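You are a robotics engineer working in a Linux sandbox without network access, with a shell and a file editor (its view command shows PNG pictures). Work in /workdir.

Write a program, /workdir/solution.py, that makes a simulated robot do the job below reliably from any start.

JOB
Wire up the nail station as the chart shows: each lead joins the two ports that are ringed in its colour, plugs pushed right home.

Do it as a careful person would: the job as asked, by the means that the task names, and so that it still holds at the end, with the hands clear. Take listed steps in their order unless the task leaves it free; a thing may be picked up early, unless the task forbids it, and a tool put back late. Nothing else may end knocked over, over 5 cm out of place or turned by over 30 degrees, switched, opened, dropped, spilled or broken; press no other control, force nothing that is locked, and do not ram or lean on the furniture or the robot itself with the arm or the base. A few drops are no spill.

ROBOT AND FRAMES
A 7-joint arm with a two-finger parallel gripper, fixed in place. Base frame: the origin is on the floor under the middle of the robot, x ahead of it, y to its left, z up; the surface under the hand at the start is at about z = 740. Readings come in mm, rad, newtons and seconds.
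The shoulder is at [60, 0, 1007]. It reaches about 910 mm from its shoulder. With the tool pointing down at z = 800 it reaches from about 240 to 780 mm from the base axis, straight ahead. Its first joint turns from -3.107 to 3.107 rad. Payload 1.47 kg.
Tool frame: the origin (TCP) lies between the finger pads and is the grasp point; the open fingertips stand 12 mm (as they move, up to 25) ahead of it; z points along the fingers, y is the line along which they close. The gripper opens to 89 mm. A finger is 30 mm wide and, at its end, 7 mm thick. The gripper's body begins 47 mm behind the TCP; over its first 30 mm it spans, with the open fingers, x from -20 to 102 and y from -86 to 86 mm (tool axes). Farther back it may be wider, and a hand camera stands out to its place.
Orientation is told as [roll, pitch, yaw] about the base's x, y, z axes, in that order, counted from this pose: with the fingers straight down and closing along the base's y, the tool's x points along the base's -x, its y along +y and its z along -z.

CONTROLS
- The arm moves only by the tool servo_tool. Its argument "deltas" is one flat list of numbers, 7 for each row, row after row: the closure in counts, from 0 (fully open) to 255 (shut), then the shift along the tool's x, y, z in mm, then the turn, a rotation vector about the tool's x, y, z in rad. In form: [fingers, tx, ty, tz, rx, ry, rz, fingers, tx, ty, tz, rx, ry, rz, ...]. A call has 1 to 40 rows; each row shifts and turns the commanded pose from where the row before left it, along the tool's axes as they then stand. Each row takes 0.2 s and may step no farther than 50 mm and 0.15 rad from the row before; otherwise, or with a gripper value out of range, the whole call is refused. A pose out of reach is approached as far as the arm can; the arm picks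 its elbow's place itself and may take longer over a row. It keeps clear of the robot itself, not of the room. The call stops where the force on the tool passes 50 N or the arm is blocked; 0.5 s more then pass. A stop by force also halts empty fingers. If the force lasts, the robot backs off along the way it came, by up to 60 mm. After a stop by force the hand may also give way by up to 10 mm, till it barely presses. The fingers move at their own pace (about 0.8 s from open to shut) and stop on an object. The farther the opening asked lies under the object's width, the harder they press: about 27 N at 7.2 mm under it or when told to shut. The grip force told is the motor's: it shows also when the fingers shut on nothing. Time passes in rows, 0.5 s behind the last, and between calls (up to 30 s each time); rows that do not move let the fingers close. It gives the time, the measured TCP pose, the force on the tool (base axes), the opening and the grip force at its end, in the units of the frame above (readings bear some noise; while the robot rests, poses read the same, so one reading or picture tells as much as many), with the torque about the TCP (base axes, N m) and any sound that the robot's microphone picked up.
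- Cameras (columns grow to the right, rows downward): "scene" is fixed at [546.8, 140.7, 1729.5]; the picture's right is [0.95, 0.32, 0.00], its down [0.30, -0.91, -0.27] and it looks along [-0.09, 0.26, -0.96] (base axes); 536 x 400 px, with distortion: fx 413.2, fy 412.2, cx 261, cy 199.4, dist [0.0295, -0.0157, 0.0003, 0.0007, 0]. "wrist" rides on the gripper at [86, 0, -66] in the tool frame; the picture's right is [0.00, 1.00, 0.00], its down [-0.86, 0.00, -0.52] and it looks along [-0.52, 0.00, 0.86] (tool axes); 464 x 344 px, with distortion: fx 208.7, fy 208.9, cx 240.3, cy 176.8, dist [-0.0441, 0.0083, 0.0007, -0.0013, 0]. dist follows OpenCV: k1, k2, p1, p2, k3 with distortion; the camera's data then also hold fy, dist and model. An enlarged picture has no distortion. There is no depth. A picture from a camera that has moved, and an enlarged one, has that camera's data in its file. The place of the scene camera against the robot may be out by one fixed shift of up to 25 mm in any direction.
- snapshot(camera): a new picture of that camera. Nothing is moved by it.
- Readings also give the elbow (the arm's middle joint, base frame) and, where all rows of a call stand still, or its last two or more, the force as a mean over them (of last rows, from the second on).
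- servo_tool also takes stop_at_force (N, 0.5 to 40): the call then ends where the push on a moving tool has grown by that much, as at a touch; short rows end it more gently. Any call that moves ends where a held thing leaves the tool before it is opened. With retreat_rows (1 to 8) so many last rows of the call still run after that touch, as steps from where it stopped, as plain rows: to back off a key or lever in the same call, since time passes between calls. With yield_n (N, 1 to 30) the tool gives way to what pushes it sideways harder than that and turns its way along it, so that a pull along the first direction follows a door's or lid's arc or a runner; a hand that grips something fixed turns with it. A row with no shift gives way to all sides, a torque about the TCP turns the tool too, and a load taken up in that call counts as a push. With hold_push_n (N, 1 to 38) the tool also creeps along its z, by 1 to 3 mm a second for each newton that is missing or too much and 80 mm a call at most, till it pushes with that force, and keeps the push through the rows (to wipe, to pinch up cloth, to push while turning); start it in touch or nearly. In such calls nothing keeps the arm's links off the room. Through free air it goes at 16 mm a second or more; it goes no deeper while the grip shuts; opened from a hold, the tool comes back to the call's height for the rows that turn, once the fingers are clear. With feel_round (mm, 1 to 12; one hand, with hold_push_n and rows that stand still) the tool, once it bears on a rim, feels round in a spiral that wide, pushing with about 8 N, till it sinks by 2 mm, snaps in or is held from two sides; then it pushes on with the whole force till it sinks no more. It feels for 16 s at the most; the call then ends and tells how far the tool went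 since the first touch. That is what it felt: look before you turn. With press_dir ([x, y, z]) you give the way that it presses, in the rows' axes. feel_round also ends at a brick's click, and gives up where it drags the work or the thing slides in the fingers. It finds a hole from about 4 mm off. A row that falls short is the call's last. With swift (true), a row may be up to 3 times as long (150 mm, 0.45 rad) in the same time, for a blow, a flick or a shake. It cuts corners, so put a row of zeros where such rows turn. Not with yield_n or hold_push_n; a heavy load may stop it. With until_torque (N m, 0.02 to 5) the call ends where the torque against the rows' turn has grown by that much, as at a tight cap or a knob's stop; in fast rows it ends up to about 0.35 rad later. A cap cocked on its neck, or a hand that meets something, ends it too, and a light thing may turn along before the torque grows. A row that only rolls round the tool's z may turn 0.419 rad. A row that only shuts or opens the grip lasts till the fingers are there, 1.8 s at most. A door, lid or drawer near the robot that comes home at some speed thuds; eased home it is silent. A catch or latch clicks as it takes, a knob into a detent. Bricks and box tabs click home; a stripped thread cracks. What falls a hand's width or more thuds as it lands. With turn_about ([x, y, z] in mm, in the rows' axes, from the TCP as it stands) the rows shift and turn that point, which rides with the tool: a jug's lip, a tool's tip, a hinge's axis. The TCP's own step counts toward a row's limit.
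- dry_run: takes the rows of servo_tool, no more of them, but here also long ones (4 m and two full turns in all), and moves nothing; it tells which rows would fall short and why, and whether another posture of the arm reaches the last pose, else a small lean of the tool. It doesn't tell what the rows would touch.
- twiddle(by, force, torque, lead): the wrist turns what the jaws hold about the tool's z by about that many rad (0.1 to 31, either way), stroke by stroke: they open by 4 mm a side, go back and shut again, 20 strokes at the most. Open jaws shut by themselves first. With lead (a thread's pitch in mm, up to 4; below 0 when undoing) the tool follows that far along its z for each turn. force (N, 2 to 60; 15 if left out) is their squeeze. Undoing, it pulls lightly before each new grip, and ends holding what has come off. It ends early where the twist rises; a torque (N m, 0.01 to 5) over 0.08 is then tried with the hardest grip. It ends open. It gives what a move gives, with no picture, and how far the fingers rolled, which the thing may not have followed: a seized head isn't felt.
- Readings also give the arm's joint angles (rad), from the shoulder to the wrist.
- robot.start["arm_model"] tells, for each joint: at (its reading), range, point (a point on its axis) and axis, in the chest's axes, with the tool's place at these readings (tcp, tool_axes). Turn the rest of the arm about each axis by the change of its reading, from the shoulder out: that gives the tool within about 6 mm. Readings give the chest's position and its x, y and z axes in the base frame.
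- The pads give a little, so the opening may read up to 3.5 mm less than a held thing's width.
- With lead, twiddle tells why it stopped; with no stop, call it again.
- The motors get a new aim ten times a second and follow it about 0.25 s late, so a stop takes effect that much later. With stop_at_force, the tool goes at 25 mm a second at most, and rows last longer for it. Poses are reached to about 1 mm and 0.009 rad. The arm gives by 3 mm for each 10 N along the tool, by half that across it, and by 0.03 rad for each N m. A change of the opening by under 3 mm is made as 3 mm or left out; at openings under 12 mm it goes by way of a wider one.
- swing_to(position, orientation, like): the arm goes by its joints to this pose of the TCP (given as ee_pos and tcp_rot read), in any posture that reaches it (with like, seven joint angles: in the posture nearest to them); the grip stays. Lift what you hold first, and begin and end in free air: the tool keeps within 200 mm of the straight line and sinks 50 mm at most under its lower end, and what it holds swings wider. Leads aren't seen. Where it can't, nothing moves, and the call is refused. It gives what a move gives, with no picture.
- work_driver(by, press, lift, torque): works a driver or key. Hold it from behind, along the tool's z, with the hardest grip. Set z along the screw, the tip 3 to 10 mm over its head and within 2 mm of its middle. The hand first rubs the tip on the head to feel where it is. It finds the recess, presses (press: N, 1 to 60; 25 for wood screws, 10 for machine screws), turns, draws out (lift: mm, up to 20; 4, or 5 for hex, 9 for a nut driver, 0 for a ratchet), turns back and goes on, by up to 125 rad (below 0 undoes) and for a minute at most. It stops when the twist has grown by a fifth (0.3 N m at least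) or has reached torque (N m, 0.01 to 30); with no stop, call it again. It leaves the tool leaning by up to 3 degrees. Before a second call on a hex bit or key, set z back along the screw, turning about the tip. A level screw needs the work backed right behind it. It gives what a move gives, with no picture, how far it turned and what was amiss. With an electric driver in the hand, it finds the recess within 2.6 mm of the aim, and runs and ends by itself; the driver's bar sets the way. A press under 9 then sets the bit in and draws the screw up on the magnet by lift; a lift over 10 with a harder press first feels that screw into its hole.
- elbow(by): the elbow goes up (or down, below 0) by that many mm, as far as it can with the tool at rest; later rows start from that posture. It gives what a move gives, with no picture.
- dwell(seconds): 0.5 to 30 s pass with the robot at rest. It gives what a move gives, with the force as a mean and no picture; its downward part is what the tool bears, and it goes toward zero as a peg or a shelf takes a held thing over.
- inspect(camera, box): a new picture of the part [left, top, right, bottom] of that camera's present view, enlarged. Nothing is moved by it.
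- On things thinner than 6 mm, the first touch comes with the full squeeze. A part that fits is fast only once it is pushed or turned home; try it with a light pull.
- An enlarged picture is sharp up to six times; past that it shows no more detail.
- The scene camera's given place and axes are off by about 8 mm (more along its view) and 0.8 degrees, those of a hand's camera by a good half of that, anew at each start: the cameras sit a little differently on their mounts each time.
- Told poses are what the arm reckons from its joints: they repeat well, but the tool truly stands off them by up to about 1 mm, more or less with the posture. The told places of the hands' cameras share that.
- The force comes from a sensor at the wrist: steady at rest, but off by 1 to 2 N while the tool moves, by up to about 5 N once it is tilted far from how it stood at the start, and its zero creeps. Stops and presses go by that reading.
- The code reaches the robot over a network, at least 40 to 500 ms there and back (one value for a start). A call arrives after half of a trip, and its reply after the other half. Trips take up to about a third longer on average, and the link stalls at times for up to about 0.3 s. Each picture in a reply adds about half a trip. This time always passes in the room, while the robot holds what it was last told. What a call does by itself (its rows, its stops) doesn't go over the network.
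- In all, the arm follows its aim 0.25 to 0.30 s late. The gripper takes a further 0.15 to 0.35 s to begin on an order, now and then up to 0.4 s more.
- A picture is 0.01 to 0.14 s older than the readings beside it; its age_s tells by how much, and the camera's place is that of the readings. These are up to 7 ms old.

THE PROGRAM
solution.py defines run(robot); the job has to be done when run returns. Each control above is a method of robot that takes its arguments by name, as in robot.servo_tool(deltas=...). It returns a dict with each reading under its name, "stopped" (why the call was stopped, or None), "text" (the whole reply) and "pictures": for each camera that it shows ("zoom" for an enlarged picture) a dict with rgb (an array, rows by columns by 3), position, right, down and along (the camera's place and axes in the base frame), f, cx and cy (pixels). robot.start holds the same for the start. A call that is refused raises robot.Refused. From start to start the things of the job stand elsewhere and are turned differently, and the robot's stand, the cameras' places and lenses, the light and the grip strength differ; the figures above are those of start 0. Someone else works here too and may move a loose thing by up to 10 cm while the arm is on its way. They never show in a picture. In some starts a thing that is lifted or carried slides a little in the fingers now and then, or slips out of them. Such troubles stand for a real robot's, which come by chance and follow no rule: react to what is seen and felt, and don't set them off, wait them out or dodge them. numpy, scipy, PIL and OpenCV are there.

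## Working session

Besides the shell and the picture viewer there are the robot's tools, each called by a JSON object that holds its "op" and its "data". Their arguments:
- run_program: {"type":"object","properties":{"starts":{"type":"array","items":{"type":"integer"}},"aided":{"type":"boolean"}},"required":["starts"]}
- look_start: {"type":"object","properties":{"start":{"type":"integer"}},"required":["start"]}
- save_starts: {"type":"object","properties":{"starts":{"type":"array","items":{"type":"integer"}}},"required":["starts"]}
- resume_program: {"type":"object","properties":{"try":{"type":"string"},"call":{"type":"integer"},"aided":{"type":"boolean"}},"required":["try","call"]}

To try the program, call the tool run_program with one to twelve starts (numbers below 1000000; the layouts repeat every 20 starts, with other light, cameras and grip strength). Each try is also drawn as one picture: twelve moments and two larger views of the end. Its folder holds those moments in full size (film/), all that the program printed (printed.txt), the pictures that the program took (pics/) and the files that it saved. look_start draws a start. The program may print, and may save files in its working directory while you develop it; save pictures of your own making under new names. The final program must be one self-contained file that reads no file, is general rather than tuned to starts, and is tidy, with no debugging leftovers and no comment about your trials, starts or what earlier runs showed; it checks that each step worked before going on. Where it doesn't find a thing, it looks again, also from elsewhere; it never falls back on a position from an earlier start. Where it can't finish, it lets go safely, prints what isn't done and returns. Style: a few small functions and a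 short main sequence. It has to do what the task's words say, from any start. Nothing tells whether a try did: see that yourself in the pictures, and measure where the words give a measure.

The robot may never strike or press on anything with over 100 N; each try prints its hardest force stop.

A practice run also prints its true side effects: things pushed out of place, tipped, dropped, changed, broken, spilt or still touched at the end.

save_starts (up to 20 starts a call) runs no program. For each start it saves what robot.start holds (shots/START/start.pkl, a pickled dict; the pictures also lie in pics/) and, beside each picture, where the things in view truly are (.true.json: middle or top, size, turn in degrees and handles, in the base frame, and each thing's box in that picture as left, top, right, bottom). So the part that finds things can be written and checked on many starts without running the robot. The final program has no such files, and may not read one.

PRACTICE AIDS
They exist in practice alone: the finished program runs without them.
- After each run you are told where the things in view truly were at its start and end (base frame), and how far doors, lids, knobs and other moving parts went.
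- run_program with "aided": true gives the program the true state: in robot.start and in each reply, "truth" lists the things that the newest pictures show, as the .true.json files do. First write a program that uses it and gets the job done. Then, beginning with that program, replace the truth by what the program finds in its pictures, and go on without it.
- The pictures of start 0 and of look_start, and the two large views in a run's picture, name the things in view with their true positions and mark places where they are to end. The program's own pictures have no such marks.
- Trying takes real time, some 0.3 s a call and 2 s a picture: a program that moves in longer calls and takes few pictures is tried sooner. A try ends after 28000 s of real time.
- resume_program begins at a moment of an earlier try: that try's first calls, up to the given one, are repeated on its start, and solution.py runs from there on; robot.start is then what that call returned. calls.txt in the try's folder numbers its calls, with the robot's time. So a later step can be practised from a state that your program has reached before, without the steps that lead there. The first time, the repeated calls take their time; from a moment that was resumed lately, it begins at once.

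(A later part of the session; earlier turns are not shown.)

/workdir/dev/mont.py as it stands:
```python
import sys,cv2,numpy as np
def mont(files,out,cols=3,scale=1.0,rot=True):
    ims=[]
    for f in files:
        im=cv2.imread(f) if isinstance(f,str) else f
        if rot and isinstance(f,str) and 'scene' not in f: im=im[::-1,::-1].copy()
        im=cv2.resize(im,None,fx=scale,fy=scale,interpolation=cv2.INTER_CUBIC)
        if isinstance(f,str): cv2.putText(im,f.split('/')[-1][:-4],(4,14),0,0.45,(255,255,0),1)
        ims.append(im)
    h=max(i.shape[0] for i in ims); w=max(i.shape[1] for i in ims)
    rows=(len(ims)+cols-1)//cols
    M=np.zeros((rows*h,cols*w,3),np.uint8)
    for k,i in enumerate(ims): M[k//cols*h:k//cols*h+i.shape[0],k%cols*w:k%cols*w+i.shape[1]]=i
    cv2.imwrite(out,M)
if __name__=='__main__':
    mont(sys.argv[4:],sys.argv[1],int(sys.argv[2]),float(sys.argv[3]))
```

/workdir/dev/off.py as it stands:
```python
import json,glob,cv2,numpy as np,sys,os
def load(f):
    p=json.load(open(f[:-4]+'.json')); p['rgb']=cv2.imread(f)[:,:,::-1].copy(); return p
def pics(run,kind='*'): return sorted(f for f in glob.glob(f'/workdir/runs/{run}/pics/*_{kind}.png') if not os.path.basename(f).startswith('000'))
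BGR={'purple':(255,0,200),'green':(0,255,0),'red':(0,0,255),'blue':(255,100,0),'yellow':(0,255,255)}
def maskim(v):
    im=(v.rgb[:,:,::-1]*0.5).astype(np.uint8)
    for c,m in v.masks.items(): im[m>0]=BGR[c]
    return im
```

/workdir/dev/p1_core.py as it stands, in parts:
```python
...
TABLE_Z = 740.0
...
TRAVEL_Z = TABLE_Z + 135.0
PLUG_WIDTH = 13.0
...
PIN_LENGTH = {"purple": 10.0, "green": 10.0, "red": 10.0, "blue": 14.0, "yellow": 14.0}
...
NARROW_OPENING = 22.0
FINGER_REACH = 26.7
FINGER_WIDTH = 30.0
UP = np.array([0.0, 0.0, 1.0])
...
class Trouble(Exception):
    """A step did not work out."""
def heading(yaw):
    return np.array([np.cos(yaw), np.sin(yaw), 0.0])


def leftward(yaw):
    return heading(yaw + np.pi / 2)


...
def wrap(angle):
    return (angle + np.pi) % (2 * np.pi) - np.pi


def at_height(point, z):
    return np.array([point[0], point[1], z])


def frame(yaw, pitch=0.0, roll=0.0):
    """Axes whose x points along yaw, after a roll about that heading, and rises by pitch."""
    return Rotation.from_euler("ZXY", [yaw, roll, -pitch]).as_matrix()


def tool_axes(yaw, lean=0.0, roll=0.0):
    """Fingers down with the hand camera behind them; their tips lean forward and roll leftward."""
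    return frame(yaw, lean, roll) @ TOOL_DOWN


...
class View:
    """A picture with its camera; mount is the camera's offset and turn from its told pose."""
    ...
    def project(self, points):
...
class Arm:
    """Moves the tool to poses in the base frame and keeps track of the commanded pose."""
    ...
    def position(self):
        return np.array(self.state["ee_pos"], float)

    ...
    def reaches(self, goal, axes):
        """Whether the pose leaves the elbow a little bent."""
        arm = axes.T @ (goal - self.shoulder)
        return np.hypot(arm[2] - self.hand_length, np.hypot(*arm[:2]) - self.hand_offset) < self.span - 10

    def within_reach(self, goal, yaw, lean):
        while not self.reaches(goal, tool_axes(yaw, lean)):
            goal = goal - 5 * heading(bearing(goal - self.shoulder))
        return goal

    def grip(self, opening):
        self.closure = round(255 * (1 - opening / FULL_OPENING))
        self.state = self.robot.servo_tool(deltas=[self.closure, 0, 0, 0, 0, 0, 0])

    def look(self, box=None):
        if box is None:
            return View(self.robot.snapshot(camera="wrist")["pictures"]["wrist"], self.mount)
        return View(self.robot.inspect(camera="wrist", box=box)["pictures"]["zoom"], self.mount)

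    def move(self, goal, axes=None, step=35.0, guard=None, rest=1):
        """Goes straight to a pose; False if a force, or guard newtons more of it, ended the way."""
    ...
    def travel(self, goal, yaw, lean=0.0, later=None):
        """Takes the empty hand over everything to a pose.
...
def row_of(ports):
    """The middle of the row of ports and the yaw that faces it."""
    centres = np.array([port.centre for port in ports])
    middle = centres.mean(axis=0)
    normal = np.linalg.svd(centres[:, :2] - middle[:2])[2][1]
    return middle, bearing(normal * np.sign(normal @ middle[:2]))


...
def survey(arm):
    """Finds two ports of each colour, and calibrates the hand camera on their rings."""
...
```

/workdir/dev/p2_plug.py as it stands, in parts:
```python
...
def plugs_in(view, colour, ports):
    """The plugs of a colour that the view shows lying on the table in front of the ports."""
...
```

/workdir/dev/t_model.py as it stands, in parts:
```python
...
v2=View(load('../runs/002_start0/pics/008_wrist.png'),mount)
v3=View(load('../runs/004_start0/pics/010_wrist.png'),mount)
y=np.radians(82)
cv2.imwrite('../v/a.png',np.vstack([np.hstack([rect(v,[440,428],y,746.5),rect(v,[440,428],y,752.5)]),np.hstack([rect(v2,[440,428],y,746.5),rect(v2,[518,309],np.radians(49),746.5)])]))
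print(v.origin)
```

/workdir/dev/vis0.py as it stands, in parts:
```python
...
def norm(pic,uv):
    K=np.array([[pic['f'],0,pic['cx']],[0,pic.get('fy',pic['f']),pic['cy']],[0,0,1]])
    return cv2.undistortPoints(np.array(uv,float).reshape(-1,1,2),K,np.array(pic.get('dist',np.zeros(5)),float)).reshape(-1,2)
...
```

```bash
cd /workdir/dev; cat > p3_act.py <<'EOF'


# ---------------------------------------------------------------- handling

@dataclass
class Hold:
    """How a plug sits in the hand: its nose in the tool's frame and the tool's lean against it."""
    colour: str
    nose: np.ndarray
    lean: float


def grasp_position(plug, lean):
    """The tool's place with the fingertips just off the table and the nose standing out ahead."""
    rise = 3.0 - 4 * lean + FINGER_WIDTH * np.sin(lean)
    front_corner = at_height(plug.nose - 4.5 * heading(plug.yaw), TABLE_Z + rise)
    return front_corner + tool_axes(plug.yaw, lean) @ [FINGER_WIDTH / 2, 0, -FINGER_REACH]


def slant_for(arm, plug, port):
    """The least lean and roll with which the arm reaches the plug and can press it into the port."""
    outward = np.sign((port.centre - arm.shoulder) @ leftward(port.yaw))
    for slant in np.linspace(0, 1.6, 33):
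        lean, roll = 0.14 * slant, outward * 0.42 * min(slant, 1.2)
        axes = tool_axes(port.yaw, lean, roll)
        if arm.reaches(port.centre + 10 * heading(port.yaw) + axes @ [FINGER_WIDTH / 2, 0, -22], axes):
            break
    while lean < 0.3 and not arm.reaches(grasp_position(plug, lean), tool_axes(plug.yaw, lean)):
        lean += 0.02
    return lean, roll


def scan(arm, colour, ports):
    """Looks down on the table, first before the colour's ports, till its loose plugs are all seen."""
    middle, yaw = row_of(ports)
    own = [port for port in ports if port.colour == colour]
    centre = np.mean([port.centre for port in own], axis=0)
    wanted = sum(not port.filled for port in own)
    found = []
    for along, back in ((0, 30), (130, 30), (-130, 30), (0, 140)):
        spot = at_height(centre + along * leftward(yaw) - back * heading(yaw), TRAVEL_Z + 10)
        arm.travel(arm.within_reach(spot, yaw, 0), yaw)
        for plug in plugs_in(arm.look(), colour, ports):
            if all(np.linalg.norm(plug.nose - other.nose) > 12 for other in found):
                found.append(plug)
        if len(found) >= wanted:
            break
    return found


def hover_over(arm, plug, port, ports):
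    """Brings the hand over the plug and looks again till it is where the hand is."""
    for _ in range(4):
        lean, _ = slant_for(arm, plug, port)
        above = grasp_position(plug, lean) + 45 * UP
        if np.linalg.norm(above - arm.aim) < 12:
            arm.move(above, tool_axes(plug.yaw, lean), rest=2)
        else:
            arm.travel(above, plug.yaw, lean, later=(port.centre, port.yaw))
        seen = plugs_in(arm.look(), plug.colour, ports)
        if not seen:
            break
        before, plug = plug, min(seen, key=lambda other: np.linalg.norm(other.nose - plug.nose))
        log("hover", plug.nose, np.degrees(plug.yaw), plug.match, "moved", plug.nose - before.nose)
        if np.linalg.norm(plug.nose - before.nose) < 5 and abs(wrap(plug.yaw - before.yaw)) < 0.15:
            return plug, lean
    raise Trouble("the plug is no longer where it was seen")


def pick(arm, plug, lean):
    goal, axes = grasp_position(plug, lean), tool_axes(plug.yaw, lean)
    arm.move(goal + 25 * UP, axes, guard=5, rest=0)
    free = arm.move(goal, step=4, guard=4, rest=2)
    log("down", free, arm.position - goal, arm.force)
    if arm.position[2] > goal[2] + 4.5:
        raise Trouble("the fingers met something beside the plug")
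    arm.grip(0)
    log("width", arm.state["width"], arm.state["grasp_force"])
    if abs(arm.state["width"] - PLUG_WIDTH) > 1.5:
        raise Trouble("the fingers did not close on the plug alone")
    nose = arm.axes.T @ (plug.nose - arm.position) * [1, 0, 1]
    return Hold(plug.colour, nose, lean)


def carry(arm, hold, port, roll):
    """Takes the plug, above the plugs and cords that are in place, to a spot before its port."""
    axes = tool_axes(port.yaw, hold.lean, roll)
    goal = port.centre - 65 * heading(port.yaw) + 22 * UP - axes @ hold.nose
    ok = arm.move(at_height(arm.aim, goal[2]), step=10, guard=10, rest=0) and arm.move(goal, axes, step=10, guard=10, rest=2)
    log("carry", ok, arm.force, arm.state["width"])
    if not ok:
        raise Trouble("the lead is caught")


def check_hold(arm, hold):
    view = arm.look([180, 190, 300, 280])
    log("hold", hold.nose, hold.lean, "pose", arm.state["ee_pos"], arm.state["tcp_rot"])
    return hold


def press_home(arm, hold, port, roll):
    axes, ahead = tool_axes(port.yaw, hold.lean, roll), heading(port.yaw)
    home = port.centre - axes @ hold.nose
    pin = PIN_LENGTH[hold.colour]
    ready = home - (pin + 6) * ahead
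    arm.move(at_height(ready, arm.aim[2]), axes, step=10, guard=6, rest=0)
    arm.move(ready, step=10, guard=6, rest=2)
    log("ready", frame(port.yaw).T @ (arm.position - ready), arm.force)
    goal, snapped = home - (pin - 4) * ahead, False
    while True:
        arm.move(goal, step=2, rest=2)
        push, depth = -arm.force @ ahead, pin + (arm.position - home) @ ahead
        log("  push", round(push, 1), "depth", round(depth, 1), frame(port.yaw).T[1:] @ (arm.position - home), frame(port.yaw).T[1:] @ arm.force, arm.state.get("heard", ""))
        if snapped or push > 38 or depth > pin + 4 or (push > 14 and depth < 1.5) or arm.state["stopped"]:
            break
        snapped = "snap" in str(arm.state.get("heard"))
        goal = goal + (2 if snapped else 3) * ahead
    arm.move(goal - (goal - arm.position) @ ahead * ahead, rest=0)
    if not snapped:
        arm.move(ready, step=4)
        raise Trouble("the plug did not go in")


def let_go(arm):
    arm.grip(NARROW_OPENING)
    arm.move(arm.aim - 40 * arm.aim_axes[:, 2], step=15, rest=0)


def connect(arm, colour, ports):
    plugs = scan(arm, colour, ports)
    log(colour, "scan", [(p.nose[:2].round().tolist(), round(np.degrees(p.yaw)), round(p.match, 2)) for p in plugs])
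    if not plugs:
        raise Trouble("no loose plug was found")
    left = leftward(ports[0].yaw)
    plug = max(plugs, key=lambda plug: plug.nose @ left)
    port = max((port for port in ports if port.colour == colour and not port.filled), key=lambda port: port.centre @ left)
    plug, lean = hover_over(arm, plug, port, ports)
    roll = slant_for(arm, plug, port)[1]
    log("slant", lean, roll)
    hold = pick(arm, plug, lean)
    carry(arm, hold, port, roll)
    hold = check_hold(arm, hold)
    press_home(arm, hold, port, roll)
    port.filled = True
    let_go(arm)
    arm.look()


def log(*parts):
    with np.printoptions(precision=1, suppress=True):
        print(*[round(float(p), 2) if isinstance(p, float) else p for p in parts])


def run(robot):
    arm = Arm(robot)
    ports = survey(arm)
    print("mount", arm.mount.round(4).tolist(), [(p.colour, *p.centre[:2].round(1).tolist()) for p in ports], ports[0].yaw)
    arm.grip(NARROW_OPENING)
    for colour in ("red", "green", "blue", "purple", "yellow"):
        for _ in range(2):
            try:
                connect(arm, colour, ports)
            except Trouble as trouble:
                print("TROUBLE", colour, trouble)
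                let_go(arm)
    middle, yaw = row_of(ports)
    arm.travel(at_height(middle - 180 * heading(yaw), TRAVEL_Z + 60), yaw, 0.2)
    print("done", [port.filled for port in ports])
EOF
cat > mk.sh <<'EOF'
cd /workdir; cat dev/p1_core.py dev/p2_plug.py dev/p3_act.py > solution.py; python3 -c "import ast;ast.parse(open('solution.py').read())"
EOF
sh mk.sh
```

```text
(no output)
```

{"op": "run_program", "data": {"starts": [0,19]}}

```text
start 0: the program ran to its end; ended at 479 s after 285 calls; force stops 0; side effects: none; picture: runs/008_start0/film.png
truly, at the start (base frame, mm): purple lead middle [122.0, 513.0, 742.0]; purple plug middle [176.0, 611.0, 746.0], turned -49.0 degrees; purple plug middle [227.0, 552.0, 746.0], turned -49.0 degrees; green lead middle [290.0, 440.0, 743.0]; green plug middle [316.0, 549.0, 746.0], turned -34.0 degrees; green plug middle [381.0, 505.0, 746.0], turned -34.0 degrees; red lead middle [448.0, 322.0, 743.0]; red plug middle [440.0, 428.0, 746.0], turned -8.0 degrees; red plug middle [517.0, 418.0, 746.0], turned -8.0 degrees; blue lead middle [476.0, 203.0, 743.0]; blue plug middle [518.0, 309.0, 746.0], turned -41.0 degrees; blue plug middle [577.0, 258.0, 746.0], turned -41.0 degrees; yellow lead middle [532.0, 91.0, 742.0]; yellow plug middle [609.0, 176.0, 746.0], turned -62.0 degrees; yellow plug middle [645.0, 107.0, 746.0], turned -62.0 degrees
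truly, at the end (base frame, mm): purple lead middle [301.0, 537.0, 754.0]; purple plug middle [292.0, 681.0, 766.0], turned -45.0 degrees; purple plug middle [446.0, 526.0, 766.0], turned -45.0 degrees; green lead middle [350.0, 478.0, 752.0]; green plug middle [370.0, 603.0, 766.0], turned -45.0 degrees; green plug middle [476.0, 497.0, 766.0], turned -45.0 degrees; red lead middle [444.0, 384.0, 752.0]; red plug middle [505.0, 467.0, 766.0], turned -45.0 degrees; red plug middle [554.0, 419.0, 766.0], turned -45.0 degrees; blue lead middle [553.0, 273.0, 752.0]; blue plug middle [585.0, 391.0, 766.0], turned -45.0 degrees; blue plug middle [672.0, 304.0, 766.0], turned -45.0 degrees; yellow lead middle [586.0, 235.0, 749.0]; yellow plug middle [615.0, 361.0, 766.0], turned -45.0 degrees; yellow plug middle [730.0, 226.0, 746.0], turned -77.0 degrees
] 
purple scan [([237.0, 561.0], 41, np.float64(0.67)), ([187.0, 621.0], 41, np.float64(0.74))]
hover [185.9 619.8 746.5] 40.4 0.84 moved [-0.6 -0.8  0. ]
slant 0.03 0.08
down True [ 0.3  0.3 -0.2] [ 0.  -0.5  0.1]
width 12.8 26.9
carry True [ 0.  -0.4 -0.3] 12.8
hold [-19.2   0.   23.8] 0.03 pose [243.3, 628.6, 811.3] [0.086, -0.03, 0.785]
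ready [-0.2 -0.1 -0.3] [ 0.1 -0.4 -0.2]
  push 3.6 depth 2.4 [1.  0.3] [-0.1  1. ] 
  push 8.0 depth 3.5 [0.9 0.2] [-1.6  2.4] 
  push 12.2 depth 5.2 [1.1 0.3] [-3.1  4.1] 
  push 16.7 depth 6.4 [1.1 0.6] [-4.   5.2] 
  push 15.5 depth 10.5 [1.3 0.5] [-4.3  5.1] snap
  push 19.1 depth 10.5 [1.3 0.5] [-5.1  6.2] 
purple scan [([270.0, 552.0], 12, np.float64(0.78))]
hover [270.  552.2 746.5] 11.5 0.83 moved [-0.4 -0.3  0. ]
slant 0.0 0.0
down True [ 0.1 -0.2 -0.6] [ 0.2 -0.6 -0.1]
width 13.3 26.5
carry True [ 0.  -0.5 -0.5] 13.3
hold [-19.4   0.   22.8] 0.0 pose [396.8, 477.7, 810.2] [0.003, 0.0, 0.787]
ready [ 0.1  0.4 -0.4] [-0.  -0.4 -0.4]
  push 3.3 depth 3.2 [0.9 0.1] [0.2 0.9] 
  push 7.2 depth 4.7 [0.8 0.3] [-0.4  2.1] 
  push 10.2 depth 5.9 [1.  0.4] [-0.7  3.7] 
  push 10.7 depth 9.1 [0.9 0.5] [-0.8  3.8] snap
  push 13.4 depth 10.5 [0.9 0.3] [-0.8  4.7] 
yellow scan [([619.0, 181.0], 27, np.float64(0.88)), ([655.0, 113.0], 27, np.float64(0.89))]
hover [618.4 181.6 746.5] 27.21 0.91 moved [-1.1  0.1  0. ]
slant 0.0 -0.0
down True [ 0.3 -0.3 -0.2] [ 0.1 -0.6 -0.1]
width 12.8 26.5
carry True [-0.  -0.6 -0.4] 12.8
hold [-19.4   0.   23.1] 0.0 pose [563.2, 310.5, 811.5] [-0.002, 0.0, 0.787]
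ready [-0.1  0.4  0. ] [ 0.1 -0.7 -0.1]
  push 3.4 depth 3.4 [ 0.9 -0.1] [1.  1.4] 
  push 3.9 depth 6.0 [ 0.8 -0.1] [1.4 1.2] 
  push 7.8 depth 8.1 [0.9 0.2] [1.9 2.3] 
  push 11.5 depth 9.2 [0.9 0.4] [2.7 4.3] 
  push 10.6 depth 12.7 [1.  0.3] [2.  3.8] snap
  push 14.3 depth 13.3 [1.  0.5] [3.4 5.2] 
yellow scan [([657.0, 110.0], -24, np.float64(0.78))]
hover [656.2 110.1 746.5] -24.07 0.86 moved [-0.5  0.3  0. ]
slant 0.03 -0.08
down True [-0.  -0.1  0.4] [ 0.1 -0.5 -0.1]
width 12.8 26.9
carry True [-0.1 -0.9  0.3] 13.3
hold [-19.6   0.   24.5] 0.03 pose [689.7, 183.5, 812.9] [-0.082, -0.028, 0.789]
ready [-33.    0.5  20.4] [ 0.1 -0.6 -0.1]
  push 0.4 depth -12.8 [1.  5.7] [-0.3 -0.3] 
  push 0.3 depth -3.6 [-5.9  2.2] [-0.2 -0.2] 
  push 0.5 depth -3.2 [-7.4  2.3] [-0.2 -0.2] 
  push 18.2 depth 0.0 [-5.7  0.5] [2.7 4.1] 
TROUBLE yellow the plug did not go in
done [True, True, True, True, True, True, True, True, True, False]

start 19: the program ran to its end; ended at 460 s after 276 calls; force stops 0; side effects: none; picture: runs/008_start19/film.png
truly, at the start (base frame, mm): purple lead middle [262.0, 456.0, 745.0]; purple plug middle [268.0, 568.0, 746.0], turned -25.0 degrees; purple plug middle [340.0, 535.0, 747.0], turned -23.0 degrees; green lead middle [320.0, 393.0, 743.0]; green plug middle [407.0, 464.0, 746.0], turned -71.0 degrees; green plug middle [433.0, 390.0, 746.0], turned -71.0 degrees; red lead middle [446.0, 228.0, 743.0]; red plug middle [487.0, 332.0, 746.0], turned -42.0 degrees; red plug middle [545.0, 280.0, 746.0], turned -42.0 degrees; blue lead middle [550.0, 230.0, 744.0]; blue plug middle [624.0, 333.0, 746.0], turned -81.0 degrees; blue plug middle [636.0, 256.0, 746.0], turned -81.0 degrees; yellow lead middle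 [649.0, -22.0, 742.0]; yellow plug middle [683.0, 88.0, 746.0], turned -37.0 degrees; yellow plug middle [745.0, 41.0, 746.0], turned -37.0 degrees
truly, at the end (base frame, mm): purple lead middle [372.0, 466.0, 754.0]; purple plug middle [363.0, 610.0, 766.0], turned -45.0 degrees; purple plug middle [517.0, 456.0, 766.0], turned -45.0 degrees; green lead middle [421.0, 408.0, 751.0]; green plug middle [440.0, 532.0, 766.0], turned -45.0 degrees; green plug middle [546.0, 426.0, 766.0], turned -45.0 degrees; red lead middle [526.0, 299.0, 752.0]; red plug middle [576.0, 396.0, 766.0], turned -45.0 degrees; red plug middle [624.0, 348.0, 766.0], turned -45.0 degrees; blue lead middle [596.0, 240.0, 747.0]; blue plug middle [624.0, 333.0, 746.0], turned -81.0 degrees; blue plug middle [656.0, 320.0, 766.0], turned -45.0 degrees; yellow lead middle [677.0, 155.0, 753.0]; yellow plug middle [685.0, 290.0, 766.0], turned -45.0 degrees; yellow plug middle [813.0, 162.0, 766.0], turned -45.0 degrees
0], 65, np.float64(0.78))]
hover [274.2 580.4 746.5] 64.93 0.79 moved [-0.8 -0.4  0. ]
slant 0.0 0.0
down True [ 0.   0.  -0.6] [ 0.1 -0.3 -0.4]
width 13.0 28.0
carry True [-0.1 -0.5 -0.4] 13.0
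hold [-19.4  -0.   22.8] 0.0 pose [313.4, 559.4, 810.3] [0.0, 0.0, 0.784]
ready [ 0.1  0.1 -0.5] [-0.1 -0.3 -0.5]
  push 4.3 depth 2.6 [ 0.4 -0.1] [-0.8  1. ] 
  push 7.9 depth 4.4 [0.5 0.1] [-1.4  2.8] 
  push 12.5 depth 5.4 [0.5 0.4] [-2.4  4.6] 
  push 13.3 depth 8.5 [0.5 0.2] [-2.7  5.5] 
  push 15.7 depth 10.3 [0.4 0.2] [-3.1  5.9] snap
  push 19.4 depth 10.3 [0.4 0.2] [-3.8  7. ] 
purple scan [([347.0, 547.0], 64, np.float64(0.79))]
hover [346.2 546.7 746.5] 63.92 0.8 moved [-0.5 -0.3  0. ]
slant 0.0 -0.0
down True [ 0.4 -0.1 -0.2] [ 0.1 -0.4 -0.2]
width 13.0 28.1
carry True [-0.  -0.1 -0.3] 13.0
hold [-19.3   0.   23.1] 0.0 pose [467.8, 406.1, 811.8] [-0.002, 0.004, 0.785]
ready [-0.  -0.   0.1] [-0.1 -0.2 -0.3]
  push 6.9 depth 2.2 [-0.2  0.4] [-0.7  2.3] 
  push 10.4 depth 3.5 [-0.3  0.3] [-0.   3.5] 
  push 15.1 depth 4.5 [-0.2  0.5] [-0.4  5.6] 
  push 14.4 depth 8.5 [-0.2  0.4] [-0.4  5.4] snap
  push 17.5 depth 8.7 [-0.2  0.4] [-0.4  6.5] 
yellow scan [([751.0, 51.0], 55, np.float64(0.61)), ([689.0, 97.0], 53, np.float64(0.83))]
hover [688.9  96.9 746.5] 53.42 0.85 moved [-0.5 -0.1  0. ]
slant 0.0 -0.0
down True [-0.2  0.4  0.3] [-0.  -0.1 -0.1]
width 13.0 27.6
carry True [-0.  -0.2 -0.3] 13.0
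hold [-19.1  -0.   23.7] 0.0 pose [634.2, 239.6, 811.8] [-0.002, 0.002, 0.787]
ready [0.6 0.3 0. ] [ 0.1 -0.3 -0.3]
  push 2.4 depth 3.1 [-0.4 -0.1] [-0.9  0.8] 
  push 2.7 depth 6.4 [-0.4  0. ] [-1.3  0.2] 
  push 6.0 depth 8.2 [-0.6  0.2] [-0.4  1.7] 
  push 10.3 depth 9.7 [-0.5  0.3] [1.2 3.6] 
  push 8.5 depth 13.0 [-0.6  0. ] [1.  2.3] snap
  push 12.0 depth 13.7 [-0.6  0.1] [1.9 3.7] 
yellow scan [([753.0, 49.0], -19, np.float64(0.9))]
hover [752.7  48.5 746.5] -19.21 0.85 moved [-0.1 -0.3  0. ]
slant 0.11 -0.32
down True [-0.2  0.6  0.1] [-0.  -0.1 -0.2]
width 13.0 28.2
carry True [-0.  -0.2 -0.3] 13.3
hold [-20.   -0.   26.6] 0.11 pose [754.4, 113.8, 811.0] [-0.316, -0.107, 0.815]
ready [-0.7 -0.3  0.2] [ 0.1 -0.2 -0.4]
  push 2.9 depth 3.1 [-0.4  0.1] [ 0.6 -0. ] 
  push 3.9 depth 5.9 [-0.4 -0.2] [1.3 0. ] 
  push 7.2 depth 7.2 [-0.5  0. ] [2.3 0.9] 
  push 11.2 depth 8.7 [-0.6  0.1] [4.6 1.9] 
  push 11.6 depth 12.3 [-0.5  0.2] [4.3 1.9] snap
  push 14.4 depth 13.3 [-0.6 -0.1] [6.1 2.8] 
done [True, True, True, True, True, True, True, False, True, True]
```

```bash
cd /workdir; cat runs/008_start0/printed.txt | cut -c1-200 | head -70
```

```text
mount [-1.4043, 2.4958, 0.6471, 0.0104, 0.004, 0.0072] [('purple', 456.2, 537.2), ('purple', 301.6, 690.5), ('green', 486.0, 507.5), ('green', 379.3, 612.8), ('red', 515.6, 477.7), ('red', 563.3, 429.
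red scan [([520.0, 431.0], 82, np.float64(0.81)), ([442.0, 442.0], 83, np.float64(0.73))]
hover [441.8 441.9 746.5] 82.69 0.79 moved [0.1 0.1 0. ]
slant 0.0 0.0
down True [ 0.2 -0.  -0.5] [ 0.  -0.2  0.2]
width 12.8 27.0
carry True [-0.1 -0.2 -0.1] 13.3
hold [-19.6   0.   22.6] 0.0 pose [455.9, 417.8, 811.0] [-0.002, -0.002, 0.787]
ready [ 0.3  0.3 -0.3] [ 0.1 -0.1  0.1]
  push 6.1 depth 1.5 [0.7 0.1] [0.3 2.3] 
  push 10.7 depth 3.2 [1.1 0.1] [0.9 4.1] 
  push 15.2 depth 4.4 [0.9 0.3] [0.9 6.3] 
  push 13.9 depth 8.5 [0.9 0.3] [1.  6.3] snap
  push 17.3 depth 8.6 [0.9 0.3] [1.2 6.6] 
red scan [([521.0, 431.0], 76, np.float64(0.81))]
hover [520.4 431.8 746.5] 76.55 0.84 moved [-0.3  0.5  0. ]
slant 0.0 -0.0
down True [-0.3  0.3 -0.6] [ 0.1 -0.2  0. ]
width 12.8 26.7
carry True [ 0.2 -0.3 -0.3] 13.3
hold [-19.1  -0.   22.8] 0.0 pose [503.4, 370.3, 811.1] [0.0, 0.002, 0.784]
ready [ 0.4  0.  -0.3] [ 0.1 -0.3 -0.1]
  push 6.8 depth 2.4 [0.8 0.3] [1.3 2.8] 
  push 10.7 depth 3.6 [0.8 0.2] [2.2 4.7] 
  push 15.8 depth 4.7 [0.7 0.6] [2.  6.3] 
  push 15.7 depth 8.8 [1.  0.2] [2.  6.8] snap
  push 16.2 depth 9.6 [0.7 0.3] [2.  6.3] 
green scan [([324.0, 561.0], 57, np.float64(0.83)), ([389.0, 517.0], 56, np.float64(0.83))]
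hover [324.4 561.4 746.5] 55.85 0.83 moved [0.4 0.3 0. ]
slant 0.0 0.0
down True [-0.1 -0.5 -0.8] [ 0.2 -0.4 -0.1]
width 13.3 26.6
carry True [ 0.  -0.4 -0.3] 13.3
hold [-19.8   0.   22.5] 0.0 pose [319.0, 553.1, 809.7] [-0.002, 0.0, 0.789]
ready [-0.5  0.1 -0. ] [ 0.1 -0.5 -0.3]
  push 3.0 depth 3.2 [1.  0.1] [-0.1  1.3] 
  push 6.2 depth 4.8 [0.7 0.5] [-0.6  2. ] 
  push 10.2 depth 6.0 [0.9 0.3] [-1.1  3.3] 
  push 14.4 depth 7.4 [1.1 0.4] [-2.   5.4] 
  push 13.3 depth 11.1 [1.1 0.3] [-1.9  4.5] snap
  push 16.6 depth 11.4 [1.2 0.3] [-2.7  5.6] 
green scan [([390.0, 517.0], 53, np.float64(0.83))]
hover [389.9 517.2 746.5] 52.81 0.82 moved [ 0.  -0.1  0. ]
slant 0.0 0.0
down True [-0.4  0.  -0.8] [ 0.1 -0.2  0.1]
width 13.3 27.1
carry True [-0.  -0.2 -0.2] 12.8
hold [-19.7  -0.   22.5] 0.0 pose [425.4, 447.8, 810.4] [0.001, 0.0, 0.789]
ready [-0.6  0.3 -0.3] [ 0.1 -0.4 -0.2]
  push 4.5 depth 3.3 [0.8 0.1] [0.7 1.6] 
  push 8.1 depth 4.5 [0.8 0.2] [0.7 3.1] 
  push 8.7 depth 7.1 [0.8 0.2] [-0.1  3.2] 
  push 9.9 depth 9.6 [0.9 0.2] [-0.1  3.1] snap
  push 15.6 depth 9.7 [1.  0.3] [-0.6  5.5] 
blue scan [([526.0, 318.0], 49, np.float64(0.87)), ([584.0, 267.0], 49, np.float64(0.89))]
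hover [525.2 317.8 746.5] 48.52 0.88 moved [-0.3 -0.5  0. ]
slant 0.0 -0.0
down True [0.1 0.2 0.7] [ 0.  -0.4 -0.2]
width 12.8 26.5
carry True [ 0.  -0.3 -0.4] 12.8
hold [-19.4  -0.   22.9] 0.0 pose [533.7, 340.2, 810.5] [-0.002, 0.002, 0.787]
ready [-0.   0.1  0.3] [ 0.1 -0.3 -0.2]
  push 4.6 depth 2.8 [ 0.8 -0.1] [1.5 1.5] 
  push 8.6 depth 4.3 [ 0.3 -0.2] [2.2 3.3] 
  push 8.7 depth 6.9 [ 0.8 -0.2] [2.1 3.2] 
  push 14.5 depth 8.1 [0.5 0.2] [2.5 5.4] 
  push 20.1 depth 9.4 [0.5 0.4] [3.1 7.8] 
  push 17.7 depth 13.5 [0.6 0.2] [2.8 6.1] snap
  push 21.4 depth 13.6 [0.7 0.3] [3.  7.5] 
blue scan [([590.0, 266.0], 29, np.float64(0.88))]
```

```bash
cd /workdir; grep -n -B8 -A3 TROUBLE runs/008_start19/printed.txt | cut -c1-200; tail -22 runs/008_start0/calls.txt | tr '\n' ';'; ls runs/008_start19/pics/*.png | wc -l; python3 dev/mont.py v/a.png 5 0.8 $(ls runs/008_start19/pics/*zoom.png) $(ls runs/008_start0/pics/*zoom.png)
```

```text
65-  push 3.7 depth 3.2 [-0.5  0.2] [-0.7  1. ] 
66-  push 4.8 depth 5.3 [-0.7  0.1] [-0.6  1.7] 
67-  push 7.9 depth 7.5 [-0.5  0.1] [0.  2.4] 
68-  push 12.5 depth 8.5 [-0.8  0.4] [0.9 3.9] 
69-  push 18.1 depth 10.0 [-0.8  0.5] [1.2 6. ] 
70-  push 15.7 depth 13.6 [-0.4  0.2] [1.2 4.8] snap
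71-  push 23.0 depth 13.8 [-0.4  0.2] [2.2 7.3] 
72-blue scan [([635.0, 335.0], 11, np.float64(0.86))]
73:TROUBLE blue the plug is no longer where it was seen
74-purple scan [([275.0, 581.0], 66, np.float64(0.79)), ([347.0, 547.0], 65, np.float64(0.78))]
75-hover [274.2 580.4 746.5] 64.93 0.79 moved [-0.8 -0.4  0. ]
76-slant 0.0 0.0
264 433.6 s snapshot;265 435.4 s servo_tool;266 438.0 s servo_tool;267 439.4 s servo_tool;268 441.9 s servo_tool;269 446.4 s servo_tool;270 446.7 s inspect;271 448.3 s servo_tool;272 449.2 s servo_tool;273 455.2 s servo_tool;274 458.6 s servo_tool;275 459.8 s servo_tool;276 462.2 s servo_tool;277 463.3 s servo_tool;278 464.6 s servo_tool;279 465.9 s servo_tool;280 467.4 s servo_tool;281 468.6 s servo_tool;282 469.6 s servo_tool;283 473.5 s servo_tool;284 475.6 s elbow;285 478.9 s servo_tool;50
```

View /workdir/runs/008_start19/film.png

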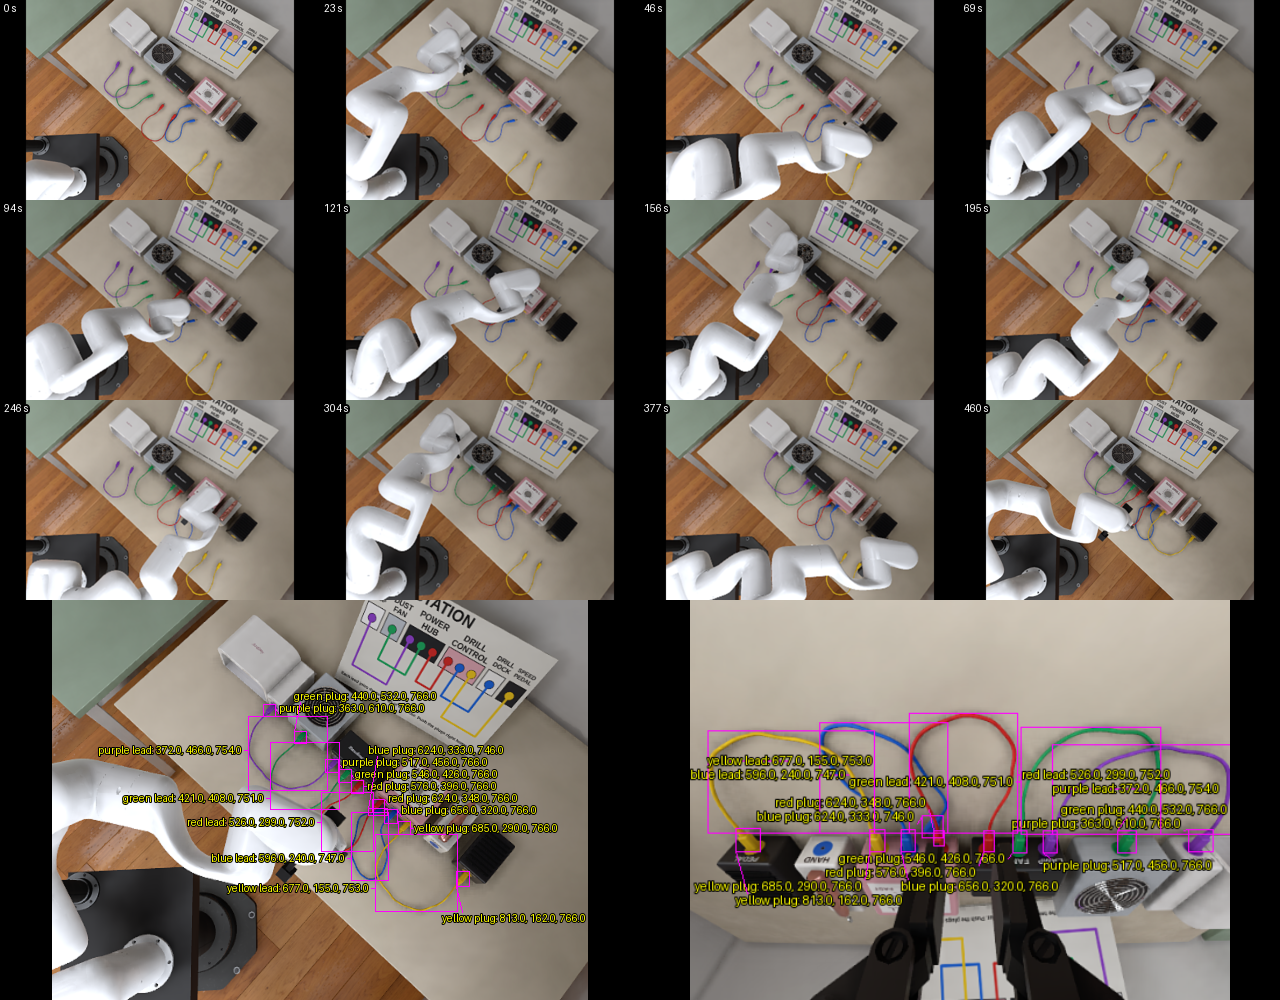

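View /workdir/v/a.png

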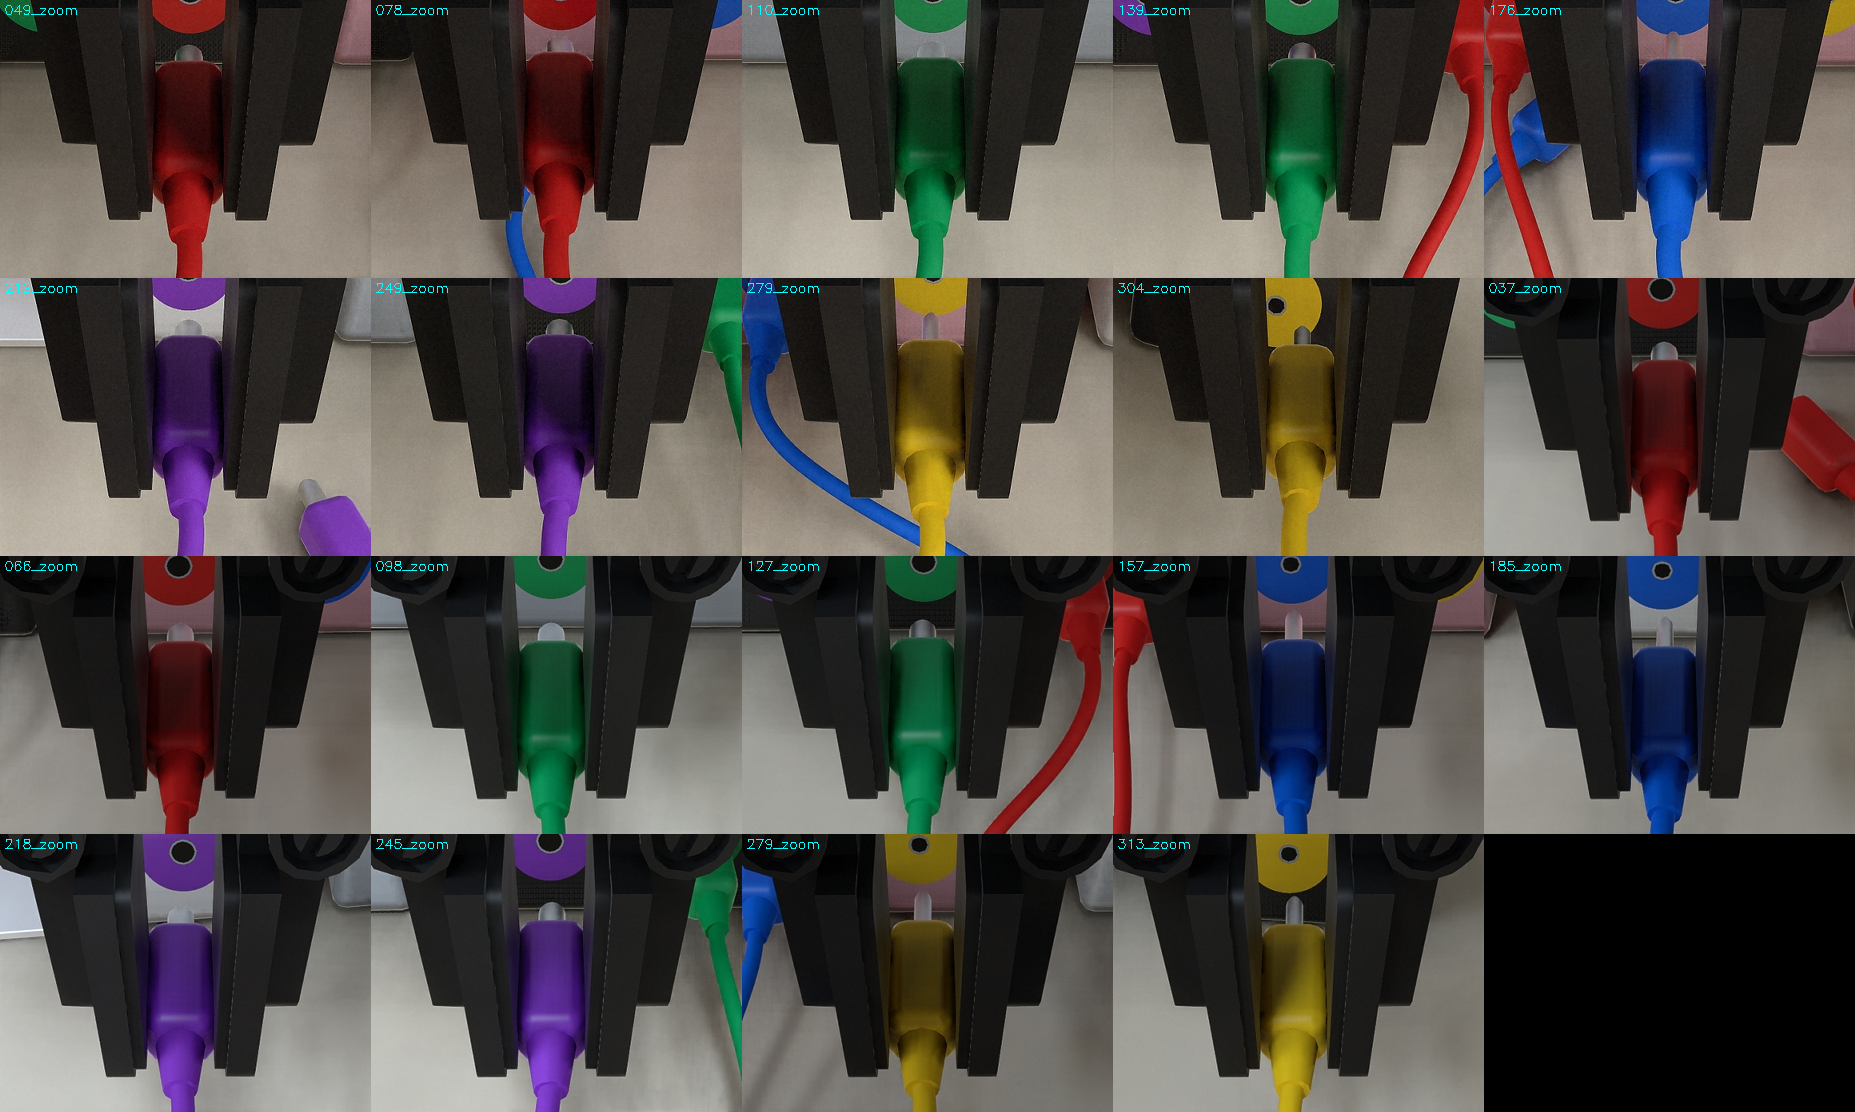

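```bash
cd /workdir/dev; cat > t_geo.py <<'EOF'
from off import *
exec(open('p1_core.py').read()+open('p2_plug.py').read())
mount=np.array([-1.4043, 2.4958, 0.6471, 0.0104, 0.004, 0.0072])
def grid(v,fn,xs,ys,sc,step,gain=1.5):
    a,b=np.meshgrid(np.arange(*xs,1/sc),np.arange(ys[1],ys[0],-1/sc))
    im=cv2.remap(v.rgb[:,:,::-1],v.project(fn(a[...,None],b[...,None])).reshape(*a.shape,2).astype(np.float32),None,cv2.INTER_CUBIC)
    im=(np.clip(im/255*gain,0,1)**0.6*255).astype(np.uint8)
    for x in range(xs[0],xs[1],step[0]): X=int((x-xs[0])*sc); cv2.line(im,(X,0),(X,2000),(0,200,200),1); cv2.putText(im,str(x),(X,12),0,0.4,(0,0,255))
    for y in range(ys[0],ys[1],step[1]): Y=int((ys[1]-y)*sc); cv2.line(im,(0,Y),(2000,Y),(0,200,200),1); cv2.putText(im,str(y),(0,Y),0,0.4,(0,0,255))
    return im
v=View(load('../runs/004_start0/pics/010_wrist.png'),mount)
R=tool_axes(np.radians(82)); p=np.array([439.0,424.5,791.1])
A=grid(v,lambda a,b:p+15*R[:,0]+a*R[:,1]+(26.7-b)*R[:,2],(-80,80),(-10,90),4,(10,10),2.5)
v=View(load(pics('008_start0')[0]),mount); y=np.pi/4; m=np.array([534.9,457.7,740])
B=grid(v,lambda a,b:m-a*leftward(y)+b*UP,(-500,400),(-20,120),2,(50,20))
# final loops
v=View(load(pics('008_start0','wrist')[-1]),mount)
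M=np.zeros((700,1800,3),np.uint8); M[:400,:640]=A; M[410:690]=B
cv2.imwrite('../v/a.png',M)
EOF
python3 t_geo.py
```

```text
(no output)
```

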